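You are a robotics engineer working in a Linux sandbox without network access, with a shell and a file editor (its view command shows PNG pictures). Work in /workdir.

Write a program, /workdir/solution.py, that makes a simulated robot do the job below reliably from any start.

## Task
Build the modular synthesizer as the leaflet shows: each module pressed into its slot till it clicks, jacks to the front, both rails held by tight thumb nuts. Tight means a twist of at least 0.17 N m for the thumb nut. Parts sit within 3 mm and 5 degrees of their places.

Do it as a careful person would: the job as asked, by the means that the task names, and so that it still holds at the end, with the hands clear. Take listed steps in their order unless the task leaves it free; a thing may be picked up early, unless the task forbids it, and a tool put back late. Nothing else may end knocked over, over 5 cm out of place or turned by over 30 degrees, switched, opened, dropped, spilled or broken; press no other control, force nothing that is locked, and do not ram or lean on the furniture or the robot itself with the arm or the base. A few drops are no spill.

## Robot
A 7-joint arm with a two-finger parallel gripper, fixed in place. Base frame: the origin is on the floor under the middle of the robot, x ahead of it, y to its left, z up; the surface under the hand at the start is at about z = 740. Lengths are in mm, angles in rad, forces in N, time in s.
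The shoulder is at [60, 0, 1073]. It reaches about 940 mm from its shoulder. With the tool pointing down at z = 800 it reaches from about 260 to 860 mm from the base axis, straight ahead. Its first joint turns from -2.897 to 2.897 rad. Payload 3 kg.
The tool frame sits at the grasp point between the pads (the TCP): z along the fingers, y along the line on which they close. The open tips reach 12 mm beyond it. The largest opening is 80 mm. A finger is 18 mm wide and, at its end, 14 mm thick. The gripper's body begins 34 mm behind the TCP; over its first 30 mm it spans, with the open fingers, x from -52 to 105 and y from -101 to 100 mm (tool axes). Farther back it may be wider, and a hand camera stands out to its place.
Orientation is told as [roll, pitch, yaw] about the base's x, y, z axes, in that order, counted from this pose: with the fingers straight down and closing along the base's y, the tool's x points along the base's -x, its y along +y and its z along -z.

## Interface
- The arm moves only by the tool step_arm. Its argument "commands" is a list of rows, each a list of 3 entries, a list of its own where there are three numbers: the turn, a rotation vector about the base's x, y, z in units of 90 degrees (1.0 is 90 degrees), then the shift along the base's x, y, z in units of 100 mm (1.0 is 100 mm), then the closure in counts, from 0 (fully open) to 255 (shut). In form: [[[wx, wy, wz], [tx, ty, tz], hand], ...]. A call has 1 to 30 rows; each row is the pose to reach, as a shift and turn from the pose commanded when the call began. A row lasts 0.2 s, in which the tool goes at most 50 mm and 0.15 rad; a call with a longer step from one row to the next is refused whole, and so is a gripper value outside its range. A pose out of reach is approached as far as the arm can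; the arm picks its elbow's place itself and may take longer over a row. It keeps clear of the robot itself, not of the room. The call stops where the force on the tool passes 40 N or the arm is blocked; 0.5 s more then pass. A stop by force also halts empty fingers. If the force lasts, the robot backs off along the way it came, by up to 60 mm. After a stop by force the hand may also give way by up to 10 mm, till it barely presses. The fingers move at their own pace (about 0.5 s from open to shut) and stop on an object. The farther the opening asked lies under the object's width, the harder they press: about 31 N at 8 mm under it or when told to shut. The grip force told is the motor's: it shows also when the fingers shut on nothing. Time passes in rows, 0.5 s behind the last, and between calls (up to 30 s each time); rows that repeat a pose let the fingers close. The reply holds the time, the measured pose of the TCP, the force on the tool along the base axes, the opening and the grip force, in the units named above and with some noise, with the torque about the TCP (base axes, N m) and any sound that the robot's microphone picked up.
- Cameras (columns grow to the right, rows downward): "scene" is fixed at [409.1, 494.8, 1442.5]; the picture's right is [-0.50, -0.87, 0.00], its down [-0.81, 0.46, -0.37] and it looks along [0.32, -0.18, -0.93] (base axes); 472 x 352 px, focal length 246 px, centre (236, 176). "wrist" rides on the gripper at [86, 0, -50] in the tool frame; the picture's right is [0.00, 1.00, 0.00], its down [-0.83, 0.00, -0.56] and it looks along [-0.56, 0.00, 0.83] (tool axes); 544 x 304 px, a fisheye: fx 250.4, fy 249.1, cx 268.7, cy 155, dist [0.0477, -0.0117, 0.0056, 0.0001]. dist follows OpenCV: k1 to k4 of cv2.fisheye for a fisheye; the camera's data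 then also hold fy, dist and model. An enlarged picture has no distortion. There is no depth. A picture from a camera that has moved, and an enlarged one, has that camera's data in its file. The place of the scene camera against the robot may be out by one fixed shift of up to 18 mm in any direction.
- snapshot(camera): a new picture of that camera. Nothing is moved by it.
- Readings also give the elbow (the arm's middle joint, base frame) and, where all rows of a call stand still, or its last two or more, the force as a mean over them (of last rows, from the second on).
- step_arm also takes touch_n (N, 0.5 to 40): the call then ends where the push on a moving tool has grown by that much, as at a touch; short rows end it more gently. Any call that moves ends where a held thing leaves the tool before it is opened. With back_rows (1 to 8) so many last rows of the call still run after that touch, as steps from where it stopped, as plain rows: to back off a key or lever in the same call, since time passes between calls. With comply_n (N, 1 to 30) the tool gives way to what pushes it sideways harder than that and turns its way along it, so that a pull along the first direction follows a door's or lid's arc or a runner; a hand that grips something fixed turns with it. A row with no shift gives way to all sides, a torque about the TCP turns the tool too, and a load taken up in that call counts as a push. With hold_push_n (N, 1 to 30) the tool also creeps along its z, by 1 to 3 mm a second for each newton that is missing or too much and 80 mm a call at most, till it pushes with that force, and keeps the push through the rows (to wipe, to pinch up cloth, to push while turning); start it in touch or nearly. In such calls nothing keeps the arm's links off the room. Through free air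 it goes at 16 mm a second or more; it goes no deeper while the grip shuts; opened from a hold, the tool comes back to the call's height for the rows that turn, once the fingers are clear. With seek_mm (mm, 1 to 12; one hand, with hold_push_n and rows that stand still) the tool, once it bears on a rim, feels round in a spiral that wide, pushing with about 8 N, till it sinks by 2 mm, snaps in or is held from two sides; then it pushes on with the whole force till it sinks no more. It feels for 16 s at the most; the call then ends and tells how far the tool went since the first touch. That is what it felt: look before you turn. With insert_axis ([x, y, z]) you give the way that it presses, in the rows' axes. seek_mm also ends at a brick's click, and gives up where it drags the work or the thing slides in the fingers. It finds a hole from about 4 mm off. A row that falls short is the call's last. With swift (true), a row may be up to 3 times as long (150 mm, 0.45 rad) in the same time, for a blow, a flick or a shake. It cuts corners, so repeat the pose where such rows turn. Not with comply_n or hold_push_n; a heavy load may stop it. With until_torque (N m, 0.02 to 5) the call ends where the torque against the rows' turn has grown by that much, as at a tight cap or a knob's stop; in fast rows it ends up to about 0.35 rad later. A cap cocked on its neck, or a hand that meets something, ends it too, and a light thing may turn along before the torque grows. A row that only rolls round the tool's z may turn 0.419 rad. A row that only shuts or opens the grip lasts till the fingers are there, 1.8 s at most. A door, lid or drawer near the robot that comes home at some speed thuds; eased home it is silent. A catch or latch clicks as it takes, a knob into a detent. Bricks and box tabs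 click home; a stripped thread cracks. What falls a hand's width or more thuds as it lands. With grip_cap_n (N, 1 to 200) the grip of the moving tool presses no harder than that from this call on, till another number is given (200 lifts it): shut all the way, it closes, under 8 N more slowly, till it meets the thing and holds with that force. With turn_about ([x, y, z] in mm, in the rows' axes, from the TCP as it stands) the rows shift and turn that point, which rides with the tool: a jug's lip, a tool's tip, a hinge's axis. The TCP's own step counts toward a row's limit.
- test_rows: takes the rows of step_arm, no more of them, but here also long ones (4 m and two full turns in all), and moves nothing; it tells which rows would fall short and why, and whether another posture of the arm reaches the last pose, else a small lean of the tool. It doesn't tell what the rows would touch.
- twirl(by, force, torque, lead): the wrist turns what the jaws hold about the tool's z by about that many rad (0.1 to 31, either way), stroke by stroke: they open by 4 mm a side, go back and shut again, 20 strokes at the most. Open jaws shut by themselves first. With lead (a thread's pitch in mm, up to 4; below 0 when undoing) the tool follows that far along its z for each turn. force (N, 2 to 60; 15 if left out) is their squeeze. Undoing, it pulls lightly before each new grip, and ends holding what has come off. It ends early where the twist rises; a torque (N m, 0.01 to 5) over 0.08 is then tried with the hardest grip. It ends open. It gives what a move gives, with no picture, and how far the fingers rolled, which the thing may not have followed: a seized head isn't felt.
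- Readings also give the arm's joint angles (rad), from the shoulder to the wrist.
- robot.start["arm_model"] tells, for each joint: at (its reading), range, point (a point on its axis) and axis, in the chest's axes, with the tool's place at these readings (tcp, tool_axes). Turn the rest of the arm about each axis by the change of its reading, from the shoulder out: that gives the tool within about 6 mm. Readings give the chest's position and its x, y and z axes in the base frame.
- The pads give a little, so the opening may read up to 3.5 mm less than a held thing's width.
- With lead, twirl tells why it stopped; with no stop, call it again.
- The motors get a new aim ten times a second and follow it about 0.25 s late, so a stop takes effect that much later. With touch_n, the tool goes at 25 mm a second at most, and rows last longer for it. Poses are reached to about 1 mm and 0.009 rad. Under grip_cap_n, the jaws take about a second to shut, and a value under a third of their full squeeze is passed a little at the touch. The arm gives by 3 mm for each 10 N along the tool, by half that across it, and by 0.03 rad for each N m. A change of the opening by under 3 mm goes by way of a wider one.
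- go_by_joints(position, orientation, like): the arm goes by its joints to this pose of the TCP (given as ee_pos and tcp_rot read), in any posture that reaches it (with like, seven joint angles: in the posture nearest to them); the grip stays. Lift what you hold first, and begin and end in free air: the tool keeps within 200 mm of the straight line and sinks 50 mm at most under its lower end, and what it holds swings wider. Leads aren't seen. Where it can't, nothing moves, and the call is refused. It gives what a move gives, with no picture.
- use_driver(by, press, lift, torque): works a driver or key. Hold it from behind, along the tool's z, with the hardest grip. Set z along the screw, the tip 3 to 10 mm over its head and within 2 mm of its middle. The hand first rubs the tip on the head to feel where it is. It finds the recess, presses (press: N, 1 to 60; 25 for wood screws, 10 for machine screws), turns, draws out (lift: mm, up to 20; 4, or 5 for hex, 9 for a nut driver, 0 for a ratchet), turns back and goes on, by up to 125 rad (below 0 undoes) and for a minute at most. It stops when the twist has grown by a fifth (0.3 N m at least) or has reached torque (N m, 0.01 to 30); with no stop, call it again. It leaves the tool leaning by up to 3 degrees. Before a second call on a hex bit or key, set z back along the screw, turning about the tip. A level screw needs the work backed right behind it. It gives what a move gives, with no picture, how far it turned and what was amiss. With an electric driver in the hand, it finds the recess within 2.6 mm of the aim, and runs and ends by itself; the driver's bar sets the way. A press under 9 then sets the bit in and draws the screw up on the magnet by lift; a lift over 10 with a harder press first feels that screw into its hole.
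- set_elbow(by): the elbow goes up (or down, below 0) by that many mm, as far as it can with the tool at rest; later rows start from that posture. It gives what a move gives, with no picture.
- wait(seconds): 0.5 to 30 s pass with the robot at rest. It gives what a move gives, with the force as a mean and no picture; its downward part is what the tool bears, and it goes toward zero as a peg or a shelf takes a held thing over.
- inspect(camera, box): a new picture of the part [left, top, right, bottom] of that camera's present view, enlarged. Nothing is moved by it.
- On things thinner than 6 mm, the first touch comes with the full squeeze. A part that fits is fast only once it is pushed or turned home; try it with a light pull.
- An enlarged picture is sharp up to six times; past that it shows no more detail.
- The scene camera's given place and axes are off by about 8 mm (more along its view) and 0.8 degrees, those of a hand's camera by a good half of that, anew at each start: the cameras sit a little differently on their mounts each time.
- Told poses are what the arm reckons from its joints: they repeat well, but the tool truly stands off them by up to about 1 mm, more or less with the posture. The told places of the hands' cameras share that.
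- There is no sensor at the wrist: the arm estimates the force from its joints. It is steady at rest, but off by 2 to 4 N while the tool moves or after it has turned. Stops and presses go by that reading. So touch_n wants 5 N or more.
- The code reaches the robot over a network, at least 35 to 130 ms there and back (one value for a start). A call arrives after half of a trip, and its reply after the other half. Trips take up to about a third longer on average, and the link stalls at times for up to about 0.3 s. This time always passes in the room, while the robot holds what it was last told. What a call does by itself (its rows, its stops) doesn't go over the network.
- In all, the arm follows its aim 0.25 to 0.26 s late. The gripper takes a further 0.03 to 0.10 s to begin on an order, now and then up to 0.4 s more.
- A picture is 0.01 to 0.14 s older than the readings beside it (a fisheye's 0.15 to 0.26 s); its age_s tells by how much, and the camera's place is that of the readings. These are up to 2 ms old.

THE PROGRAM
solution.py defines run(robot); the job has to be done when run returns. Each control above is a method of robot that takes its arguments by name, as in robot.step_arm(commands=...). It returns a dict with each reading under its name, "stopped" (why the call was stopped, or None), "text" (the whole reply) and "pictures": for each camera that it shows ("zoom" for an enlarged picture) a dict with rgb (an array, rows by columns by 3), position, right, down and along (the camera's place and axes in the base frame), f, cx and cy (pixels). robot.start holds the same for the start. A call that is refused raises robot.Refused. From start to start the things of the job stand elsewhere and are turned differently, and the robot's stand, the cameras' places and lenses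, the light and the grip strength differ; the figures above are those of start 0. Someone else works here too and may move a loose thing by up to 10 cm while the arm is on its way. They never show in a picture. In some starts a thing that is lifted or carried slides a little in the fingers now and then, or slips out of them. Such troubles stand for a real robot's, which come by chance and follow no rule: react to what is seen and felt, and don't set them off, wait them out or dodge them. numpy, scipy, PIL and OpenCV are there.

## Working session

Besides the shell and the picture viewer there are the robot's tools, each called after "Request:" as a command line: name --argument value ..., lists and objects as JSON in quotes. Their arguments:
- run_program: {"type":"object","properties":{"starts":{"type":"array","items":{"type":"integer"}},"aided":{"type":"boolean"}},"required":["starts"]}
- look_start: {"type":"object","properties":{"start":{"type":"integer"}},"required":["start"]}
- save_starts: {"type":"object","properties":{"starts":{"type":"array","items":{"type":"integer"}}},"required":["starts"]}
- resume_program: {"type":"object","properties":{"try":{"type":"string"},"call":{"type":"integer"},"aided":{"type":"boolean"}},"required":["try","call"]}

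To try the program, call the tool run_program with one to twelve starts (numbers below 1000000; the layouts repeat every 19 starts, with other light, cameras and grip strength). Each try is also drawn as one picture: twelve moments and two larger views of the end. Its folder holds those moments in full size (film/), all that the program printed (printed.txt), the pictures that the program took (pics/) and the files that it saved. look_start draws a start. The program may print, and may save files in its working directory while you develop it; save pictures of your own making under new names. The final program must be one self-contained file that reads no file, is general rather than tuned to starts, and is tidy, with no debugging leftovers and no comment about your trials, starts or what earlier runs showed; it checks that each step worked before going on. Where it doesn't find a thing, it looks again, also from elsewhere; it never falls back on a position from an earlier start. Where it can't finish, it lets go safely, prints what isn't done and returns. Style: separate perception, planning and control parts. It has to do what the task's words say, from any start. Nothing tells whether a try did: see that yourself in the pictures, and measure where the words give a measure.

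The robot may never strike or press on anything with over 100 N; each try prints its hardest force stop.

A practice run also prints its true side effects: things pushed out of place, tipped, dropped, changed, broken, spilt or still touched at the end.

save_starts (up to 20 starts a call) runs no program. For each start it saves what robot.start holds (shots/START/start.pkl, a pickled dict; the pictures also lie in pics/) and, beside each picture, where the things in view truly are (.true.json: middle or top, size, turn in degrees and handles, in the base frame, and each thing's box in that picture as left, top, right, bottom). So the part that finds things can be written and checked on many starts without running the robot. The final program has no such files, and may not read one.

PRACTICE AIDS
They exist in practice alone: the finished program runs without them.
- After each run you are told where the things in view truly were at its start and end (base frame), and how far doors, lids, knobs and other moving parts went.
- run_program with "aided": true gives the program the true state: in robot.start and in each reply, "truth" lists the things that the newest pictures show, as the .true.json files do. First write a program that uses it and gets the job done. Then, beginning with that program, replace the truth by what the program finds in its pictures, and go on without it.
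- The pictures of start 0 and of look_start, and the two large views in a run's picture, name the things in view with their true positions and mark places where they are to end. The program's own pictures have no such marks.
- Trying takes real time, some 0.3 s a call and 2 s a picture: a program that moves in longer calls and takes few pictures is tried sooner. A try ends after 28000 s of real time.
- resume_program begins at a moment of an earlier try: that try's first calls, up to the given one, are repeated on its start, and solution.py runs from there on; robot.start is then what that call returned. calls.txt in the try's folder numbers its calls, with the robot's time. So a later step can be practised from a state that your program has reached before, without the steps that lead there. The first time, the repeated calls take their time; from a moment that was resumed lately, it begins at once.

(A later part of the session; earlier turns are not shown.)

Request:
run_program --starts '[21,27,31,37,24,34]' --aided true

```text
start 21: the program ran to its end; ended at 299 s after 225 calls; force stops 2, the hardest at 47 N; side effects: none; picture: runs/014_start21/film.png
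truly, at the start (base frame, mm): clamp rail middle [606.0, 160.0, 766.0], turned -90.0 degrees; clamp rail middle [558.0, 160.0, 766.0], turned -90.0 degrees; oscillator module middle [680.0, -105.0, 786.0], turned -90.0 degrees; noise module middle [680.0, 490.0, 786.0], turned -90.0 degrees; filter module middle [680.0, 425.0, 786.0], turned -90.0 degrees; envelope module middle [686.0, 342.0, 786.0], turned -98.0 degrees; delay module middle [680.0, -170.0, 786.0], turned -90.0 degrees; output module middle [680.0, -40.0, 786.0], turned -90.0 degrees; thumb nut middle [778.0, 428.0, 760.0], turned 71.0 degrees; thumb nut middle [795.0, 360.0, 760.0], turned -90.0 degrees; thumb nut middle [795.0, -40.0, 760.0], turned -90.0 degrees; thumb nut middle [795.0, -110.0, 760.0], turned -90.0 degrees
truly, at the end (base frame, mm): clamp rail middle [617.0, 161.0, 770.0], turned -89.0 degrees; clamp rail middle [666.0, 160.0, 811.0], turned -90.0 degrees; oscillator module middle [732.0, 258.0, 794.0], turned -90.0 degrees; noise module middle [693.0, 489.0, 786.0], turned -102.0 degrees; filter module middle [732.0, 180.0, 794.0], turned -90.0 degrees; envelope module middle [732.0, 141.0, 795.0], turned -90.0 degrees; delay module middle [732.0, 102.0, 794.0], turned -90.0 degrees; output module middle [732.0, 63.0, 794.0], turned -90.0 degrees; thumb nut middle [778.0, 428.0, 760.0], turned 71.0 degrees; thumb nut middle [795.0, 360.0, 760.0], turned -90.0 degrees; thumb nut middle [795.0, -40.0, 760.0], turned -90.0 degrees; thumb nut middle [666.0, 32.0, 827.0], turned -90.0 degrees; module case middle [732.0, 160.0, 790.0], turned -90.0 degrees; grey kit board middle [680.0, 160.0, 753.0], turned -90.0 degrees; synthesizer leaflet middle [958.0, 170.0, 873.0],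 turned -93.0 degrees
heard: snap', 'stops so far: 2, the hardest at 47 N']
SLID [ 1.  -0.7  0.1] ['output module', [732.0, 63.0, 842.0], -90.0, 1]
mv 226.9 [731.2, 62.7, 820.1] [0.005, -0.005, -0.002] F [-1.5, -1.9, 10.3] T [-0.02, 0.25, 0.14] gap 19.6 22.9 stop None ['heard: snap', 'stops so far: 2, the hardest at 47 N']
mv 241.2 [605.7, 160.0, 845.8] [0.004, -0.002, 1.574] F [0.7, 1.5, -0.2] T [-0.18, 0.15, 0.08] gap 0.0 18.3 stop stopped in row 1: the held thing left the tool; the commanded pose is now the measured one ['stops so far: 2, the hardest at 47 N', 'stopped in row 1: the held thing left the tool; the commanded pose is now the measured one']
rail 2.3 [605.7, 160.0, 845.8] [['clamp rail', [617.0, 161.0, 770.0], -89.0, 90], ['clamp rail', [558.0, 160.0, 766.0], -90.0, 0]]
rail 3.6 [665.9, 161.3, 845.8] [['clamp rail', [617.0, 161.0, 770.0], -89.0, 90], ['clamp rail', [666.0, 160.0, 839.0], -90.0, 0]]
[[778.0, 428.0, 760.0], [795.0, 360.0, 760.0], [795.0, -40.0, 760.0], [795.0, -110.0, 760.0]] [[778.0, 428.0, 760.0], [795.0, 360.0, 760.0], [795.0, -40.0, 760.0], [795.0, -110.0, 760.0]]
mv 280.5 [752.3, 379.5, 780.4] [-0.007, -0.002, 0.293] F [-3.3, -0.9, 1.1] T [-0.04, -0.14, -0.18] gap 39.6 0.1 stop stopped in row 14: the force on the tool changed by as much as was asked; the commanded pose now lies on the row's line, as far along as the tool got ['stops so far: 2, the hardest at 47 N', "stopped in row 14: the force on the tool changed by as much as was asked; the commanded pose now lies on the row's line, as far along as the tool got"]
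[[778.0, 428.0, 760.0], [795.0, 360.0, 760.0], [795.0, -40.0, 760.0], [795.0, -110.0, 760.0]] [[778.0, 428.0, 760.0], [795.0, 360.0, 760.0], [795.0, -40.0, 760.0], [795.0, -110.0, 760.0]]
nut 4.0 [667.0, 30.2, 846.7] [[[778.0, 428.0, 760.0], 71.0, 0], [[795.0, 360.0, 760.0], -90.0, 0], [[795.0, -40.0, 760.0], -90.0, 0], [[666.0, 30.0, 840.0], -90.0, 0]]
mv 296.4 [666.9, 31.0, 838.3] [0.009, 0.0, 0.005] F [0.0, 1.5, 0.9] T [-0.07, 0.08, -0.01] gap 24.2 23.2 stop stopped in row 4: the force on the tool changed by as much as was asked; the commanded pose now lies on the row's line, as far along as the tool got ['stops so far: 2, the hardest at 47 N', "stopped in row 4: the force on the tool changed by as much as was asked; the commanded pose now lies on the row's line, as far along as the tool got"]
[[[778.0, 428.0, 760.0], 71.0, 0], [[795.0, 360.0, 760.0], -90.0, 0], [[795.0, -40.0, 760.0], -90.0, 0], [[666.0, 32.0, 827.0], -90.0, 0]]

start 27: the program ran to its end; ended at 210 s after 159 calls; force stops 0; side effects: none; picture: runs/014_start27/film.png
truly, at the start (base frame, mm): clamp rail middle [606.0, -40.0, 766.0], turned -90.0 degrees; clamp rail middle [558.0, -40.0, 766.0], turned -90.0 degrees; oscillator module middle [700.0, -301.0, 786.0], turned -95.0 degrees; noise module middle [680.0, 290.0, 786.0], turned -90.0 degrees; filter module middle [680.0, 225.0, 786.0], turned -90.0 degrees; envelope module middle [680.0, 160.0, 786.0], turned -90.0 degrees; delay module middle [680.0, -370.0, 786.0], turned -90.0 degrees; output module middle [680.0, -240.0, 786.0], turned -90.0 degrees; thumb nut middle [811.0, 215.0, 760.0], turned 3.0 degrees; thumb nut middle [809.0, 160.0, 760.0], turned 114.0 degrees; thumb nut middle [795.0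, -240.0, 760.0], turned -90.0 degrees; thumb nut middle [795.0, -310.0, 760.0], turned -90.0 degrees
truly, at the end (base frame, mm): clamp rail middle [845.0, 33.0, 809.0], turned -98.0 degrees; clamp rail middle [665.0, -40.0, 811.0], turned -90.0 degrees; oscillator module middle [732.0, 58.0, 794.0], turned -90.0 degrees; noise module middle [732.0, 19.0, 795.0], turned -90.0 degrees; filter module middle [732.0, -20.0, 794.0], turned -90.0 degrees; envelope module middle [835.0, -60.0, 826.0], turned -89.0 degrees; delay module middle [732.0, -98.0, 794.0], turned -90.0 degrees; output module middle [732.0, -137.0, 794.0], turned -90.0 degrees; thumb nut middle [666.0, 89.0, 827.0], turned 3.0 degrees; thumb nut middle [795.0, -240.0, 760.0], turned -90.0 degrees; thumb nut middle [666.0, -167.0, 827.0], turned -90.0 degrees; module case middle [732.0, -39.0, 790.0], turned -90.0 degrees; grey kit board middle [680.0, -40.0, 753.0], turned -90.0 degrees; synthesizer leaflet middle [964.0, -97.0, 873.0], turned -89.0 degrees
e on the tool changed by as much as was asked; the commanded pose now lies on the row's line, as far along as the tool got"]
rail 3.6 [665.6, -41.2, 842.9] [['clamp rail', [845.0, 33.0, 809.0], -98.0, 38], ['clamp rail', [665.0, -40.0, 839.0], -90.0, 0]]
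mv 172.1 [665.7, -41.4, 821.3] [0.002, 0.0, 1.573] F [0.2, -1.3, 2.7] T [0.19, 0.17, -0.05] gap 15.4 37.1 stop stopped in row 7: the force on the tool changed by as much as was asked; the commanded pose now lies on the row's line, as far along as the tool got ["stopped in row 7: the force on the tool changed by as much as was asked; the commanded pose now lies on the row's line, as far along as the tool got"]
[[811.0, 215.0, 760.0], [809.0, 160.0, 760.0], [795.0, -240.0, 760.0], [795.0, -310.0, 760.0]] [[811.0, 215.0, 760.0], [809.0, 160.0, 760.0], [795.0, -240.0, 760.0], [795.0, -310.0, 760.0]]
nut 4.0 [665.3, 88.8, 846.8] [[[666.0, 89.0, 840.0], 3.0, 0], [[809.0, 160.0, 760.0], 114.0, 0], [[795.0, -240.0, 760.0], -90.0, 0], [[795.0, -310.0, 760.0], -90.0, 0]]
mv 190.0 [665.8, 87.8, 833.9] [-0.002, -0.002, 0.0] F [0.4, 0.3, 4.0] T [-0.27, 0.04, -0.02] gap 24.0 36.9 stop stopped in row 4: the force on the tool changed by as much as was asked; the commanded pose now lies on the row's line, as far along as the tool got ["stopped in row 4: the force on the tool changed by as much as was asked; the commanded pose now lies on the row's line, as far along as the tool got"]
[[[666.0, 88.0, 827.0], 3.0, 0], [[809.0, 160.0, 760.0], 114.0, 0], [[795.0, -240.0, 760.0], -90.0, 0], [[795.0, -310.0, 760.0], -90.0, 0]]
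[[811.0, 215.0, 760.0], [809.0, 160.0, 760.0], [795.0, -240.0, 760.0], [795.0, -310.0, 760.0]] [[666.0, 88.0, 827.0], [809.0, 160.0, 760.0], [795.0, -240.0, 760.0], [795.0, -310.0, 760.0]]
nut 4.0 [665.4, -167.1, 846.8] [[[666.0, 88.0, 827.0], 3.0, 0], [[809.0, 160.0, 760.0], 114.0, 0], [[795.0, -240.0, 760.0], -90.0, 0], [[666.0, -166.0, 840.0], -90.0, 1]]
mv 207.7 [665.6, -168.2, 834.3] [0.002, 0.002, 0.002] F [-3.0, -0.9, 1.5] T [-0.15, -0.31, -0.04] gap 24.0 37.2 stop stopped in row 4: the force on the tool changed by as much as was asked; the commanded pose now lies on the row's line, as far along as the tool got ["stopped in row 4: the force on the tool changed by as much as was asked; the commanded pose now lies on the row's line, as far along as the tool got"]
[[[666.0, 89.0, 827.0], 3.0, 0], [[809.0, 160.0, 760.0], 114.0, 0], [[795.0, -240.0, 760.0], -90.0, 0], [[666.0, -167.0, 827.0], -90.0, 0]]

start 31: the program ran to its end; ended at 232 s after 169 calls; force stops 0; side effects: none; picture: runs/014_start31/film.png
truly, at the start (base frame, mm): clamp rail middle [506.0, 210.0, 766.0], turned -90.0 degrees; clamp rail middle [458.0, 210.0, 766.0], turned -90.0 degrees; oscillator module middle [580.0, -55.0, 786.0], turned -90.0 degrees; noise module middle [580.0, 540.0, 786.0], turned -90.0 degrees; filter module middle [580.0, 475.0, 786.0], turned -90.0 degrees; envelope module middle [580.0, 410.0, 786.0], turned -90.0 degrees; delay module middle [580.0, -120.0, 786.0], turned -90.0 degrees; output module middle [572.0, 18.0, 786.0], turned -103.0 degrees; thumb nut middle [695.0, 480.0, 760.0], turned -90.0 degrees; thumb nut middle [703.0, 426.0, 760.0], turned 177.0 degrees; thumb nut middle [711.0, 2.0, 760.0], turned -102.0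 degrees; thumb nut middle [695.0, -60.0, 760.0], turned -90.0 degrees
truly, at the end (base frame, mm): clamp rail middle [507.0, 209.0, 766.0], turned -90.0 degrees; clamp rail middle [565.0, 210.0, 811.0], turned -90.0 degrees; oscillator module middle [632.0, 308.0, 794.0], turned -90.0 degrees; noise module middle [632.0, 269.0, 794.0], turned -90.0 degrees; filter module middle [632.0, 230.0, 794.0], turned -90.0 degrees; envelope module middle [632.0, 191.0, 794.0], turned -90.0 degrees; delay module middle [632.0, 152.0, 794.0], turned -90.0 degrees; output module middle [632.0, 113.0, 794.0], turned -90.0 degrees; thumb nut middle [566.0, 339.0, 827.0], turned -101.0 degrees; thumb nut middle [703.0, 426.0, 760.0], turned 177.0 degrees; thumb nut middle [711.0, 2.0, 760.0], turned -102.0 degrees; thumb nut middle [630.0, 7.0, 760.0], turned -99.0 degrees; module case middle [632.0, 211.0, 790.0], turned -90.0 degrees; grey kit board middle [580.0, 210.0, 753.0], turned -90.0 degrees; synthesizer leaflet middle [868.0, 296.0, 873.0], turned -92.0 degrees
ap 19.5 25.9 stop None ['heard: snap']
mv 158.7 [507.0, 209.9, 845.7] [-0.002, 0.002, 1.569] F [-2.6, 0.6, -0.8] T [0.03, -0.27, -0.13] gap 0.0 20.3 stop stopped in row 1: the held thing left the tool; the commanded pose is now the measured one ['stopped in row 1: the held thing left the tool; the commanded pose is now the measured one']
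rail 2.3 [507.0, 209.9, 845.7] [['clamp rail', [507.0, 209.0, 766.0], -90.0, 0], ['clamp rail', [458.0, 210.0, 766.0], -90.0, 0]]
rail 3.5 [565.2, 210.3, 846.3] [['clamp rail', [507.0, 209.0, 766.0], -90.0, 0], ['clamp rail', [564.0, 210.0, 838.0], -90.0, 0]]
mv 187.0 [566.1, 210.5, 821.9] [-0.002, -0.003, 1.569] F [-0.1, -0.1, -0.1] T [-0.04, 0.01, 0.08] gap 15.6 26.2 stop stopped in row 7: the force on the tool changed by as much as was asked; the commanded pose now lies on the row's line, as far along as the tool got ["stopped in row 7: the force on the tool changed by as much as was asked; the commanded pose now lies on the row's line, as far along as the tool got"]
[[695.0, 480.0, 760.0], [703.0, 426.0, 760.0], [711.0, 2.0, 760.0], [695.0, -60.0, 760.0]] [[695.0, 480.0, 760.0], [703.0, 426.0, 760.0], [711.0, 2.0, 760.0], [695.0, -60.0, 760.0]]
nut 3.9 [564.9, 338.1, 847.3] [[[566.0, 338.0, 840.0], -100.0, 0], [[703.0, 426.0, 760.0], 177.0, 0], [[711.0, 2.0, 760.0], -102.0, 0], [[695.0, -60.0, 760.0], -90.0, 0]]
mv 204.7 [564.7, 338.4, 834.3] [0.002, 0.002, 0.005] F [-1.3, 1.4, -0.2] T [0.1, -0.07, -0.13] gap 23.8 25.5 stop stopped in row 4: the force on the tool changed by as much as was asked; the commanded pose now lies on the row's line, as far along as the tool got ["stopped in row 4: the force on the tool changed by as much as was asked; the commanded pose now lies on the row's line, as far along as the tool got"]
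[[[566.0, 339.0, 827.0], -101.0, 0], [[703.0, 426.0, 760.0], 177.0, 0], [[711.0, 2.0, 760.0], -102.0, 0], [[695.0, -60.0, 760.0], -90.0, 0]]
[[695.0, 480.0, 760.0], [703.0, 426.0, 760.0], [711.0, 2.0, 760.0], [695.0, -60.0, 760.0]] [[566.0, 339.0, 827.0], [703.0, 426.0, 760.0], [711.0, 2.0, 760.0], [695.0, -60.0, 760.0]]
mv 220.1 [577.1, 69.6, 847.8] [0.0, -0.002, 0.0] F [0.3, 4.4, 1.0] T [-0.21, 0.14, 0.0] gap 0.0 20.2 stop stopped in row 9: the held thing left the tool; the commanded pose is now the measured one ['stopped in row 9: the held thing left the tool; the commanded pose is now the measured one']
nut 3.7 [577.1, 69.6, 847.8] [[[711.0, 2.0, 760.0], -102.0, 0], [[630.0, 7.0, 760.0], -99.0, 0]]

start 37: the program ran to its end; ended at 233 s after 162 calls; force stops 0; side effects: none; picture: runs/014_start37/film.png
truly, at the start (base frame, mm): clamp rail middle [556.0, 110.0, 766.0], turned -90.0 degrees; clamp rail middle [508.0, 110.0, 766.0], turned -90.0 degrees; oscillator module middle [630.0, -155.0, 786.0], turned -90.0 degrees; noise module middle [630.0, 440.0, 786.0], turned -90.0 degrees; filter module middle [630.0, 375.0, 786.0], turned -90.0 degrees; envelope module middle [630.0, 310.0, 786.0], turned -90.0 degrees; delay module middle [614.0, -232.0, 786.0], turned 68.0 degrees; output module middle [630.0, -90.0, 786.0], turned -90.0 degrees; thumb nut middle [745.0, 380.0, 760.0], turned -90.0 degrees; thumb nut middle [745.0, 310.0, 760.0], turned -90.0 degrees; thumb nut middle [745.0, -90.0, 760.0], turned -90.0 degrees; thumb nut middle [745.0, -160.0, 760.0], turned -90.0 degrees; grey kit board middle [630.0, 110.0, 753.0], turned -90.0 degrees; module case middle [682.0, 110.0, 790.0], turned -90.0 degrees
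truly, at the end (base frame, mm): clamp rail middle [747.0, 110.0, 811.0], turned -90.0 degrees; clamp rail middle [615.0, 110.0, 811.0], turned -90.0 degrees; oscillator module middle [681.0, 208.0, 794.0], turned -90.0 degrees; noise module middle [681.0, 169.0, 794.0], turned -90.0 degrees; filter module middle [681.0, 130.0, 794.0], turned -90.0 degrees; envelope module middle [681.0, 91.0, 794.0], turned -90.0 degrees; delay module middle [681.0, 52.0, 794.0], turned -90.0 degrees; output module middle [681.0, 13.0, 794.0], turned -90.0 degrees; thumb nut middle [616.0, 239.0, 827.0], turned -90.0 degrees; thumb nut middle [745.0, 310.0, 760.0], turned -90.0 degrees; thumb nut middle [745.0, -90.0, 760.0], turned -90.0 degrees; thumb nut middle [615.0, -17.0, 827.0], turned -90.0 degrees; module case middle [681.0, 111.0, 790.0], turned -90.0 degrees; grey kit board middle [630.0, 110.0, 753.0], turned -90.0 degrees; synthesizer leaflet middle [901.0, 37.0, 873.0], turned -91.0 degrees
[747.9, 109.7, 845.6] [['clamp rail', [748.0, 110.0, 837.0], -90.0, 0], ['clamp rail', [508.0, 110.0, 766.0], -90.0, 0]]
rail 3.6 [615.8, 109.6, 845.7] [['clamp rail', [747.0, 110.0, 811.0], -90.0, 0], ['clamp rail', [616.0, 109.0, 839.0], -90.0, 0]]
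mv 193.6 [616.1, 110.3, 821.5] [0.002, 0.0, 1.573] F [-1.3, 0.3, 1.6] T [-0.02, -0.1, 0.11] gap 15.5 25.9 stop stopped in row 7: the force on the tool changed by as much as was asked; the commanded pose now lies on the row's line, as far along as the tool got ["stopped in row 7: the force on the tool changed by as much as was asked; the commanded pose now lies on the row's line, as far along as the tool got"]
[[745.0, 380.0, 760.0], [745.0, 310.0, 760.0], [745.0, -90.0, 760.0], [745.0, -160.0, 760.0]] [[745.0, 380.0, 760.0], [745.0, 310.0, 760.0], [745.0, -90.0, 760.0], [745.0, -160.0, 760.0]]
nut 4.1 [615.9, 238.1, 846.7] [[[616.0, 238.0, 840.0], -90.0, 0], [[745.0, 310.0, 760.0], -90.0, 0], [[745.0, -90.0, 760.0], -90.0, 0], [[745.0, -160.0, 760.0], -90.0, 0]]
mv 212.0 [615.2, 238.9, 833.8] [-0.002, 0.003, -0.002] F [-1.0, -1.4, 1.1] T [0.14, -0.1, 0.09] gap 24.1 26.0 stop stopped in row 4: the force on the tool changed by as much as was asked; the commanded pose now lies on the row's line, as far along as the tool got ["stopped in row 4: the force on the tool changed by as much as was asked; the commanded pose now lies on the row's line, as far along as the tool got"]
[[[616.0, 239.0, 827.0], -90.0, 0], [[745.0, 310.0, 760.0], -90.0, 0], [[745.0, -90.0, 760.0], -90.0, 0], [[745.0, -160.0, 760.0], -90.0, 0]]
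[[745.0, 380.0, 760.0], [745.0, 310.0, 760.0], [745.0, -90.0, 760.0], [745.0, -160.0, 760.0]] [[616.0, 239.0, 827.0], [745.0, 310.0, 760.0], [745.0, -90.0, 760.0], [745.0, -160.0, 760.0]]
nut 4.1 [616.3, -19.2, 846.9] [[[616.0, 239.0, 827.0], -90.0, 0], [[745.0, 310.0, 760.0], -90.0, 0], [[745.0, -90.0, 760.0], -90.0, 0], [[616.0, -19.0, 840.0], -90.0, 1]]
mv 229.9 [616.6, -18.5, 838.9] [-0.003, -0.005, 0.0] F [-1.2, 1.5, 0.3] T [-0.08, -0.07, -0.08] gap 24.1 26.0 stop stopped in row 4: the force on the tool changed by as much as was asked; the commanded pose now lies on the row's line, as far along as the tool got ["stopped in row 4: the force on the tool changed by as much as was asked; the commanded pose now lies on the row's line, as far along as the tool got"]
[[[616.0, 239.0, 827.0], -90.0, 0], [[745.0, 310.0, 760.0], -90.0, 0], [[745.0, -90.0, 760.0], -90.0, 0], [[615.0, -17.0, 827.0], -90.0, 0]]

start 24: the program ran to its end; ended at 226 s after 162 calls; force stops 0; side effects: none; picture: runs/014_start24/film.png
truly, at the start (base frame, mm): clamp rail middle [556.0, -90.0, 766.0], turned -90.0 degrees; clamp rail middle [508.0, -90.0, 766.0], turned -90.0 degrees; oscillator module middle [630.0, -355.0, 786.0], turned -90.0 degrees; noise module middle [630.0, 240.0, 786.0], turned -90.0 degrees; filter module middle [630.0, 175.0, 786.0], turned -90.0 degrees; envelope module middle [630.0, 110.0, 786.0], turned -90.0 degrees; delay module middle [630.0, -420.0, 786.0], turned -90.0 degrees; output module middle [630.0, -290.0, 786.0], turned -90.0 degrees; thumb nut middle [745.0, 180.0, 760.0], turned -90.0 degrees; thumb nut middle [745.0, 110.0, 760.0], turned -90.0 degrees; thumb nut middle [748.0, -300.0, 760.0], turned -90.0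 degrees; thumb nut middle [745.0, -360.0, 760.0], turned -90.0 degrees; yellow t-shirt middle [600.0, 444.0, 775.0], its own corners (two of the hem, then the upper outer ends) [[595.0, 363.0, 742.0], [577.0, 439.0, 741.0], [698.0, 460.0, 741.0], [527.0, 383.0, 743.0]], the middle of its top edge [652.0, 536.0, 742.0], 17% lying open
truly, at the end (base frame, mm): clamp rail middle [747.0, -90.0, 811.0], turned -90.0 degrees; clamp rail middle [615.0, -90.0, 811.0], turned -90.0 degrees; oscillator module middle [681.0, 8.0, 794.0], turned -90.0 degrees; noise module middle [681.0, -31.0, 794.0], turned -90.0 degrees; filter module middle [681.0, -70.0, 794.0], turned -90.0 degrees; envelope module middle [681.0, -109.0, 794.0], turned -90.0 degrees; delay module middle [681.0, -148.0, 794.0], turned -90.0 degrees; output module middle [681.0, -187.0, 794.0], turned -90.0 degrees; thumb nut middle [616.0, 39.0, 827.0], turned -90.0 degrees; thumb nut middle [748.0, -300.0, 760.0], turned -90.0 degrees; thumb nut middle [615.0, -217.0, 827.0], turned -90.0 degrees; module case middle [681.0, -89.0, 790.0], turned -90.0 degrees; grey kit board middle [630.0, -90.0, 753.0], turned -90.0 degrees; synthesizer leaflet middle [913.0, -31.0, 873.0], turned -94.0 degrees
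02, 0.002, 1.573] F [0.7, -0.1, -1.3] T [0.26, -0.05, -0.16] gap 22.5 0.1 stop None ['heard: pop']
rail 3.7 [615.8, -89.4, 845.6] [['clamp rail', [747.0, -90.0, 811.0], -90.0, 0], ['clamp rail', [616.0, -89.0, 839.0], -90.0, 0]]
mv 186.5 [616.3, -89.8, 821.9] [0.0, 0.002, 1.567] F [-1.2, 1.3, 1.5] T [-0.05, -0.03, 0.25] gap 15.4 34.1 stop stopped in row 7: the force on the tool changed by as much as was asked; the commanded pose now lies on the row's line, as far along as the tool got ['heard: snap, snap', "stopped in row 7: the force on the tool changed by as much as was asked; the commanded pose now lies on the row's line, as far along as the tool got"]
[[745.0, 180.0, 760.0], [745.0, 110.0, 760.0], [748.0, -300.0, 760.0], [745.0, -360.0, 760.0]] [[745.0, 180.0, 760.0], [745.0, 110.0, 760.0], [748.0, -300.0, 760.0], [745.0, -360.0, 760.0]]
nut 4.1 [615.5, 38.6, 846.2] [[[616.0, 39.0, 840.0], -90.0, 0], [[745.0, 110.0, 760.0], -90.0, 0], [[748.0, -300.0, 760.0], -90.0, 0], [[745.0, -360.0, 760.0], -90.0, 0]]
mv 204.7 [615.3, 38.6, 833.6] [0.0, -0.002, 0.002] F [-0.9, 0.3, 1.4] T [-0.15, 0.14, -0.03] gap 24.2 34.0 stop stopped in row 4: the force on the tool changed by as much as was asked; the commanded pose now lies on the row's line, as far along as the tool got ["stopped in row 4: the force on the tool changed by as much as was asked; the commanded pose now lies on the row's line, as far along as the tool got"]
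[[[616.0, 39.0, 827.0], -90.0, 0], [[745.0, 110.0, 760.0], -90.0, 0], [[748.0, -300.0, 760.0], -90.0, 0], [[745.0, -360.0, 760.0], -90.0, 0]]
[[745.0, 180.0, 760.0], [745.0, 110.0, 760.0], [748.0, -300.0, 760.0], [745.0, -360.0, 760.0]] [[616.0, 39.0, 827.0], [745.0, 110.0, 760.0], [748.0, -300.0, 760.0], [745.0, -360.0, 760.0]]
nut 4.2 [616.6, -218.9, 846.9] [[[616.0, 39.0, 827.0], -90.0, 0], [[745.0, 110.0, 760.0], -90.0, 0], [[748.0, -300.0, 760.0], -90.0, 0], [[616.0, -218.0, 840.0], -90.0, 0]]
mv 222.8 [616.6, -218.0, 838.8] [0.0, -0.002, 0.004] F [-0.9, 0.8, 0.9] T [-0.08, 0.16, 0.11] gap 24.2 34.0 stop stopped in row 4: the force on the tool changed by as much as was asked; the commanded pose now lies on the row's line, as far along as the tool got ["stopped in row 4: the force on the tool changed by as much as was asked; the commanded pose now lies on the row's line, as far along as the tool got"]
[[[616.0, 39.0, 827.0], -90.0, 0], [[745.0, 110.0, 760.0], -90.0, 0], [[748.0, -300.0, 760.0], -90.0, 0], [[615.0, -217.0, 827.0], -90.0, 0]]

start 34: the program ran to its end; ended at 222 s after 161 calls; force stops 0; side effects: none; picture: runs/014_start34/film.png
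truly, at the start (base frame, mm): clamp rail middle [556.0, 110.0, 766.0], turned -90.0 degrees; clamp rail middle [508.0, 110.0, 766.0], turned -90.0 degrees; oscillator module middle [630.0, -155.0, 786.0], turned -90.0 degrees; noise module middle [630.0, 440.0, 786.0], turned -90.0 degrees; filter module middle [630.0, 375.0, 786.0], turned -90.0 degrees; envelope module middle [630.0, 310.0, 786.0], turned -90.0 degrees; delay module middle [630.0, -220.0, 786.0], turned -90.0 degrees; output module middle [630.0, -90.0, 786.0], turned -90.0 degrees; thumb nut middle [760.0, 364.0, 760.0], turned -29.0 degrees; thumb nut middle [765.0, 297.0, 760.0], turned -55.0 degrees; thumb nut middle [745.0, -90.0, 760.0], turned -90.0 degrees; thumb nut middle [745.0, -160.0, 760.0], turned -90.0 degrees
truly, at the end (base frame, mm): clamp rail middle [747.0, 110.0, 811.0], turned -90.0 degrees; clamp rail middle [616.0, 111.0, 811.0], turned -90.0 degrees; oscillator module middle [681.0, 208.0, 794.0], turned -90.0 degrees; noise module middle [681.0, 169.0, 794.0], turned -90.0 degrees; filter module middle [681.0, 130.0, 794.0], turned -90.0 degrees; envelope module middle [681.0, 91.0, 794.0], turned -90.0 degrees; delay module middle [681.0, 52.0, 794.0], turned -90.0 degrees; output module middle [681.0, 13.0, 794.0], turned -90.0 degrees; thumb nut middle [615.0, 239.0, 827.0], turned -29.0 degrees; thumb nut middle [765.0, 297.0, 760.0], turned -55.0 degrees; thumb nut middle [745.0, -90.0, 760.0], turned -90.0 degrees; thumb nut middle [615.0, -17.0, 827.0], turned -90.0 degrees; module case middle [681.0, 111.0, 790.0], turned -90.0 degrees; grey kit board middle [630.0, 110.0, 753.0], turned -90.0 degrees; synthesizer leaflet middle [920.0, 131.0, 873.0],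 turned -92.0 degrees
3 [748.6, 110.3, 818.4] [0.0, 0.005, 1.569] F [2.43, -1.45, 2.0] T [0.27, 0.01, -0.02] gap 22.2 0.0 stop None ['heard: pop']
rail 3.6 [616.1, 109.9, 845.9] [['clamp rail', [748.0, 110.0, 811.0], -90.0, 0], ['clamp rail', [616.0, 110.0, 839.0], -90.0, 0]]
mv 183.4 [615.9, 110.0, 836.8] [0.0, 0.009, 1.573] F [0.3, -0.5, -0.5] T [0.04, -0.03, -0.04] gap 15.3 44.0 stop stopped in row 4: the force on the tool changed by as much as was asked; the commanded pose now lies on the row's line, as far along as the tool got ["stopped in row 4: the force on the tool changed by as much as was asked; the commanded pose now lies on the row's line, as far along as the tool got"]
[[760.0, 364.0, 760.0], [765.0, 297.0, 760.0], [745.0, -90.0, 760.0], [745.0, -160.0, 760.0]] [[760.0, 364.0, 760.0], [765.0, 297.0, 760.0], [745.0, -90.0, 760.0], [745.0, -160.0, 760.0]]
nut 4.1 [615.9, 239.0, 846.8] [[[616.0, 239.0, 840.0], -29.0, 0], [[765.0, 297.0, 760.0], -55.0, 0], [[745.0, -90.0, 760.0], -90.0, 0], [[745.0, -160.0, 760.0], -90.0, 0]]
mv 201.5 [616.1, 238.4, 837.6] [0.004, -0.004, 0.0] F [-0.2, -1.3, -0.4] T [0.23, -0.08, 0.1] gap 23.9 44.0 stop stopped in row 4: the force on the tool changed by as much as was asked; the commanded pose now lies on the row's line, as far along as the tool got ["stopped in row 4: the force on the tool changed by as much as was asked; the commanded pose now lies on the row's line, as far along as the tool got"]
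[[[616.0, 239.0, 827.0], -29.0, 0], [[765.0, 297.0, 760.0], -55.0, 0], [[745.0, -90.0, 760.0], -90.0, 0], [[745.0, -160.0, 760.0], -90.0, 0]]
[[760.0, 364.0, 760.0], [765.0, 297.0, 760.0], [745.0, -90.0, 760.0], [745.0, -160.0, 760.0]] [[616.0, 239.0, 827.0], [765.0, 297.0, 760.0], [745.0, -90.0, 760.0], [745.0, -160.0, 760.0]]
nut 4.1 [616.0, -18.6, 847.4] [[[616.0, 239.0, 827.0], -29.0, 0], [[765.0, 297.0, 760.0], -55.0, 0], [[745.0, -90.0, 760.0], -90.0, 0], [[616.0, -18.0, 840.0], -90.0, 0]]
mv 219.5 [615.8, -17.6, 833.9] [0.0, 0.002, 0.0] F [-2.0, -0.1, -0.4] T [0.19, -0.12, 0.09] gap 23.9 43.5 stop stopped in row 4: the force on the tool changed by as much as was asked; the commanded pose now lies on the row's line, as far along as the tool got ["stopped in row 4: the force on the tool changed by as much as was asked; the commanded pose now lies on the row's line, as far along as the tool got"]
[[[615.0, 239.0, 827.0], -29.0, 0], [[765.0, 297.0, 760.0], -55.0, 0], [[745.0, -90.0, 760.0], -90.0, 0], [[615.0, -17.0, 827.0], -90.0, 0]]
```

```bash
cd /workdir; for s in 21 27 31 37 24 34; do echo == $s; grep -E "^(DROP|MOVED|SLID|BLOCK|RAIL|grip)|left the|limit|pop|thud" runs/014_start$s/printed.txt | sed -E "s/ T \[[^]]*\]//; s/; the commanded.*measured one//" | cut -c1-200; done
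```

```text
== 21
grip 23.6
mv 58.7 [679.9, 489.9, 891.8] [-0.002, 0.002, -0.002] F [-1.1, -0.5, -0.4] gap 0.0 17.8 stop stopped in row 4: the held thing left the tool']
DROP 1.9 ['noise module', [680.0, 490.0, 786.0], -90.0, 0] [679.9, 489.9, 891.8] ['noise module', [680.0, 491.0, 786.0], -90.0, 0]
mv 77.7 [670.1, 495.8, 830.1] [0.098, -0.025, -0.492] F [0.4, -0.6, -0.3] gap 0.0 17.8 stop stopped in row 3: the held thing left the tool']
DROP 1.2 ['noise module', [680.0, 491.0, 786.0], -90.0, 0] [670.1, 495.8, 830.1] ['noise module', [689.0, 489.0, 786.0], -96.0, 0]
mv 93.1 [673.2, 493.1, 812.5] [0.089, -0.026, -0.604] F [-0.6, -3.3, 5.5] gap 40.4 0.8 stop stopped in row 5: the force on the tool passed its limit at 40 N (the readings are from after the stop)']
DROP 5.6 ['noise module', [689.0, 489.0, 786.0], -96.0, 0] [731.9, 218.7, 867.5] ['noise module', [693.0, 489.0, 786.0], -102.0, 0]
mv 115.3 [673.2, 404.6, 827.1] [0.155, 0.005, -0.567] F [1.2, -2.2, 4.2] gap 38.8 1.1 stop stopped in row 5: the force on the tool passed its limit at 47 N (the readings are from after the stop)']
DROP 5.2 ['filter module', [680.0, 425.0, 786.0], -90.0, 0] [731.7, 179.7, 866.3] ['filter module', [676.0, 421.0, 786.0], -90.0, 0]
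mv 142.0 [683.6, 389.2, 889.5] [-0.012, 0.004, -0.008] F [0.4, -2.6, 0.5] gap 0.0 18.1 stop stopped in row 3: the held thing left the tool']
DROP 2.5 ['filter module', [676.0, 421.0, 786.0], -90.0, 0] [683.6, 389.2, 889.5] ['filter module', [675.0, 421.0, 786.0], -89.0, 0]
SLID [ 1.2 -0.4 -0.8] ['filter module', [732.0, 181.0, 842.0], -90.0, 1]
BLOCKED
SLID [ 0.8 -0.8 -0.1] ['delay module', [732.0, 102.0, 842.0], -90.0, 1]
SLID [ 1.  -0.7  0.1] ['output module', [732.0, 63.0, 842.0], -90.0, 1]
mv 241.2 [605.7, 160.0, 845.8] [0.004, -0.002, 1.574] F [0.7, 1.5, -0.2] gap 0.0 18.3 stop stopped in row 1: the held thing left the tool']
== 27
grip 36.7
SLID [-0.8  0.3  0.1] ['oscillator module', [731.0, 58.0, 842.0], -90.0, 1]
SLID [0.3 0.7 0.3] ['noise module', [732.0, 19.0, 842.0], -90.0, 1]
BLOCKED
SLID [-0.4  0.5 -0.6] ['filter module', [732.0, -20.0, 842.0], -90.0, 1]
SLID [ 0.4  0.  -0.2] ['envelope module', [733.0, -59.0, 842.0], -90.0, 1]
BLOCKED
SLID [0.2 0.1 0.3] ['delay module', [732.0, -98.0, 842.0], -90.0, 1]
BLOCKED
== 31
grip 26.4
SLID [-0.8 -0.1 -0.5] ['oscillator module', [631.0, 308.0, 842.0], -90.0, 1]
SLID [ 0.1  0.  -0.1] ['delay module', [632.0, 152.0, 842.0], -90.0, 1]
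SLID [ 0.1 -0.1 -0.8] ['output module', [632.0, 113.0, 842.0], -91.0, 1]
mv 158.7 [507.0, 209.9, 845.7] [-0.002, 0.002, 1.569] F [-2.6, 0.6, -0.8] gap 0.0 20.3 stop stopped in row 1: the held thing left the tool']
mv 220.1 [577.1, 69.6, 847.8] [0.0, -0.002, 0.0] F [0.3, 4.4, 1.0] gap 0.0 20.2 stop stopped in row 9: the held thing left the tool']
== 37
grip 25.8
== 24
grip 33.7
SLID [-0.7 -0.3  0. ] ['oscillator module', [681.0, 7.0, 842.0], -90.0, 1]
SLID [-0.2  0.7  0. ] ['filter module', [682.0, -70.0, 842.0], -90.0, 1]
mv 109.0 [681.9, -108.6, 820.0] [0.0, -0.003, -0.002] F [-2.01, -2.28, -0.8] gap 24.6 0.0 stop None ['heard: pop']
SLID [-0.8 -0.2 -0.1] ['delay module', [681.0, -149.0, 842.0], -90.0, 1]
mv 150.2 [682.3, -186.9, 819.7] [0.003, 0.002, -0.002] F [-0.57, -0.13, 0.25] gap 24.6 0.0 stop None ['heard: pop']
mv 168.6 [749.1, -90.3, 819.0] [-0.002, 0.002, 1.573] F [3.17, 1.26, 2.92] gap 22.3 0.0 stop None ['heard: pop']
mv 170.1 [748.0, -89.7, 887.4] [-0.002, 0.002, 1.573] F [0.7, -0.1, -1.3] gap 22.5 0.1 stop None ['heard: pop']
== 34
grip 44.0
SLID [0.8 0.3 0.1] ['noise module', [683.0, 169.0, 842.0], -90.0, 1]
BLOCKED
SLID [-0.1  0.6  0.1] ['delay module', [682.0, 52.0, 842.0], -90.0, 1]
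mv 166.3 [748.6, 110.3, 818.4] [0.0, 0.005, 1.569] F [2.43, -1.45, 2.0] gap 22.2 0.0 stop None ['heard: pop']
```

```bash
cd /workdir; ls; cat dev/base.py; cat dev/mont.py; ls runs
```

```text
dev
pics
runs
shots
solution.py
start0
import numpy as np, cv2, pickle
from scipy.spatial.transform import Rotation as Rot
R0=np.diag([-1.,1.,-1.])
def Rm(roll=0,pitch=0,yaw=0): return Rot.from_euler('xyz',[roll,pitch,yaw]).as_matrix()
class A:
    def __init__(s,robot):
        s.r=robot; s.last=robot.start; s.hand=0; s.sync(); s.n=0
    def sync(s):
        s.p=np.array(s.last['ee_pos'],float); s.R=Rm(*s.last['tcp_rot'])
    def log(s,tag,r=None):
        r=r or s.last
        extra=[l for l in r['text'].split('\n') if l.split(':')[0] not in('time_s','ee_pos','tcp_rot','contact_force','ft_torque','finger_gap','grasp_force','joint angles','elbow','chest position','chest axes','pictures','mean force',"joints allow a turn about the tool's z of")]
        print(tag,r.get('time_s'),r.get('ee_pos'),r.get('tcp_rot'),'F',r.get('mean force',r.get('contact_force')),'T',r.get('ft_torque'),'gap',r.get('finger_gap'),r.get('grasp_force'),'stop',r['stopped'],extra)
    def move(s,p=None,R=None,hand=None,step=45,hold=0,tag='mv',**kw):
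        p=s.p if p is None else np.array(p,float); R=s.R if R is None else R
        if hand is not None: s.hand=hand
        d=p-s.p; w=Rot.from_matrix(R@s.R.T).as_rotvec()
        n=max(1,int(np.ceil(np.linalg.norm(d)/step)),int(np.ceil(np.linalg.norm(w)/0.14)))
        if n+hold>30:
            s.move(s.p+d/2,Rot.from_rotvec(w/2).as_matrix()@s.R,step=step,**kw)
            if s.last['stopped']: return s.last
            return s.move(p,R,step=step,hold=hold,tag=tag,**kw)
        rows=[[(w*min(i,n)/n/(np.pi/2)).tolist(),(d*min(i,n)/n/100).tolist(),s.hand] for i in range(1,n+1+hold)]
        s.last=s.r.step_arm(commands=rows,**kw)
        s.p,s.R=p,R
        if s.last['stopped'] or 'hold_push_n' in kw or 'comply_n' in kw: s.sync()
        s.log(tag)
        return s.last
    def save(s,name,r):
        pickle.dump(r,open(name+'.pkl','wb'))
    def snap(s,name,cam='wrist'):
        r=s.r.snapshot(camera=cam); s.save(name,r); return r
    def zoom(s,name,box,cam='wrist'):
        r=s.r.inspect(camera=cam,box=box); s.save(name,r); return r
def cnt(g): return int(round(255*(1-g/80)))
def tr(a,name,snap=False):
    r=a.snap('t%d'%a.n) if snap else a.last
    a.n+=1
    for t in r['truth']:
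        if name in t['name']: print('   TRUTH',[v for k,v in t.items() if k not in('box','size')])
import sys,cv2,numpy as np
# usage: mont.py out cols rot scale files...
out,cols,rot,sc=sys.argv[1],int(sys.argv[2]),int(sys.argv[3]),float(sys.argv[4])
ims=[cv2.imread(f) for f in sys.argv[5:]]
if rot: ims=[i[::-1,::-1] for i in ims]
ims=[cv2.resize(i,None,fx=sc,fy=sc,interpolation=cv2.INTER_CUBIC if sc>1 else cv2.INTER_AREA) for i in ims]
H=max(i.shape[0] for i in ims);W=max(i.shape[1] for i in ims)
rows=(len(ims)+cols-1)//cols
M=np.zeros((rows*H,cols*W,3),np.uint8)
for k,i in enumerate(ims):
    y,x=k//cols*H,k%cols*W
    M[y:y+i.shape[0],x:x+i.shape[1]]=i
    cv2.putText(M,sys.argv[5+k].split('/')[-1][:-4],(x+2,y+12),0,0.4,(0,255,255))
cv2.imwrite(out,M)
002_start1
003_start4
004_start4
005_start4
006_start14
007_start14
008_start14
009_start14
010_start14
011_start14
012_start14
013_start14
014_start21
014_start24
014_start27
014_start31
014_start34
014_start37
```

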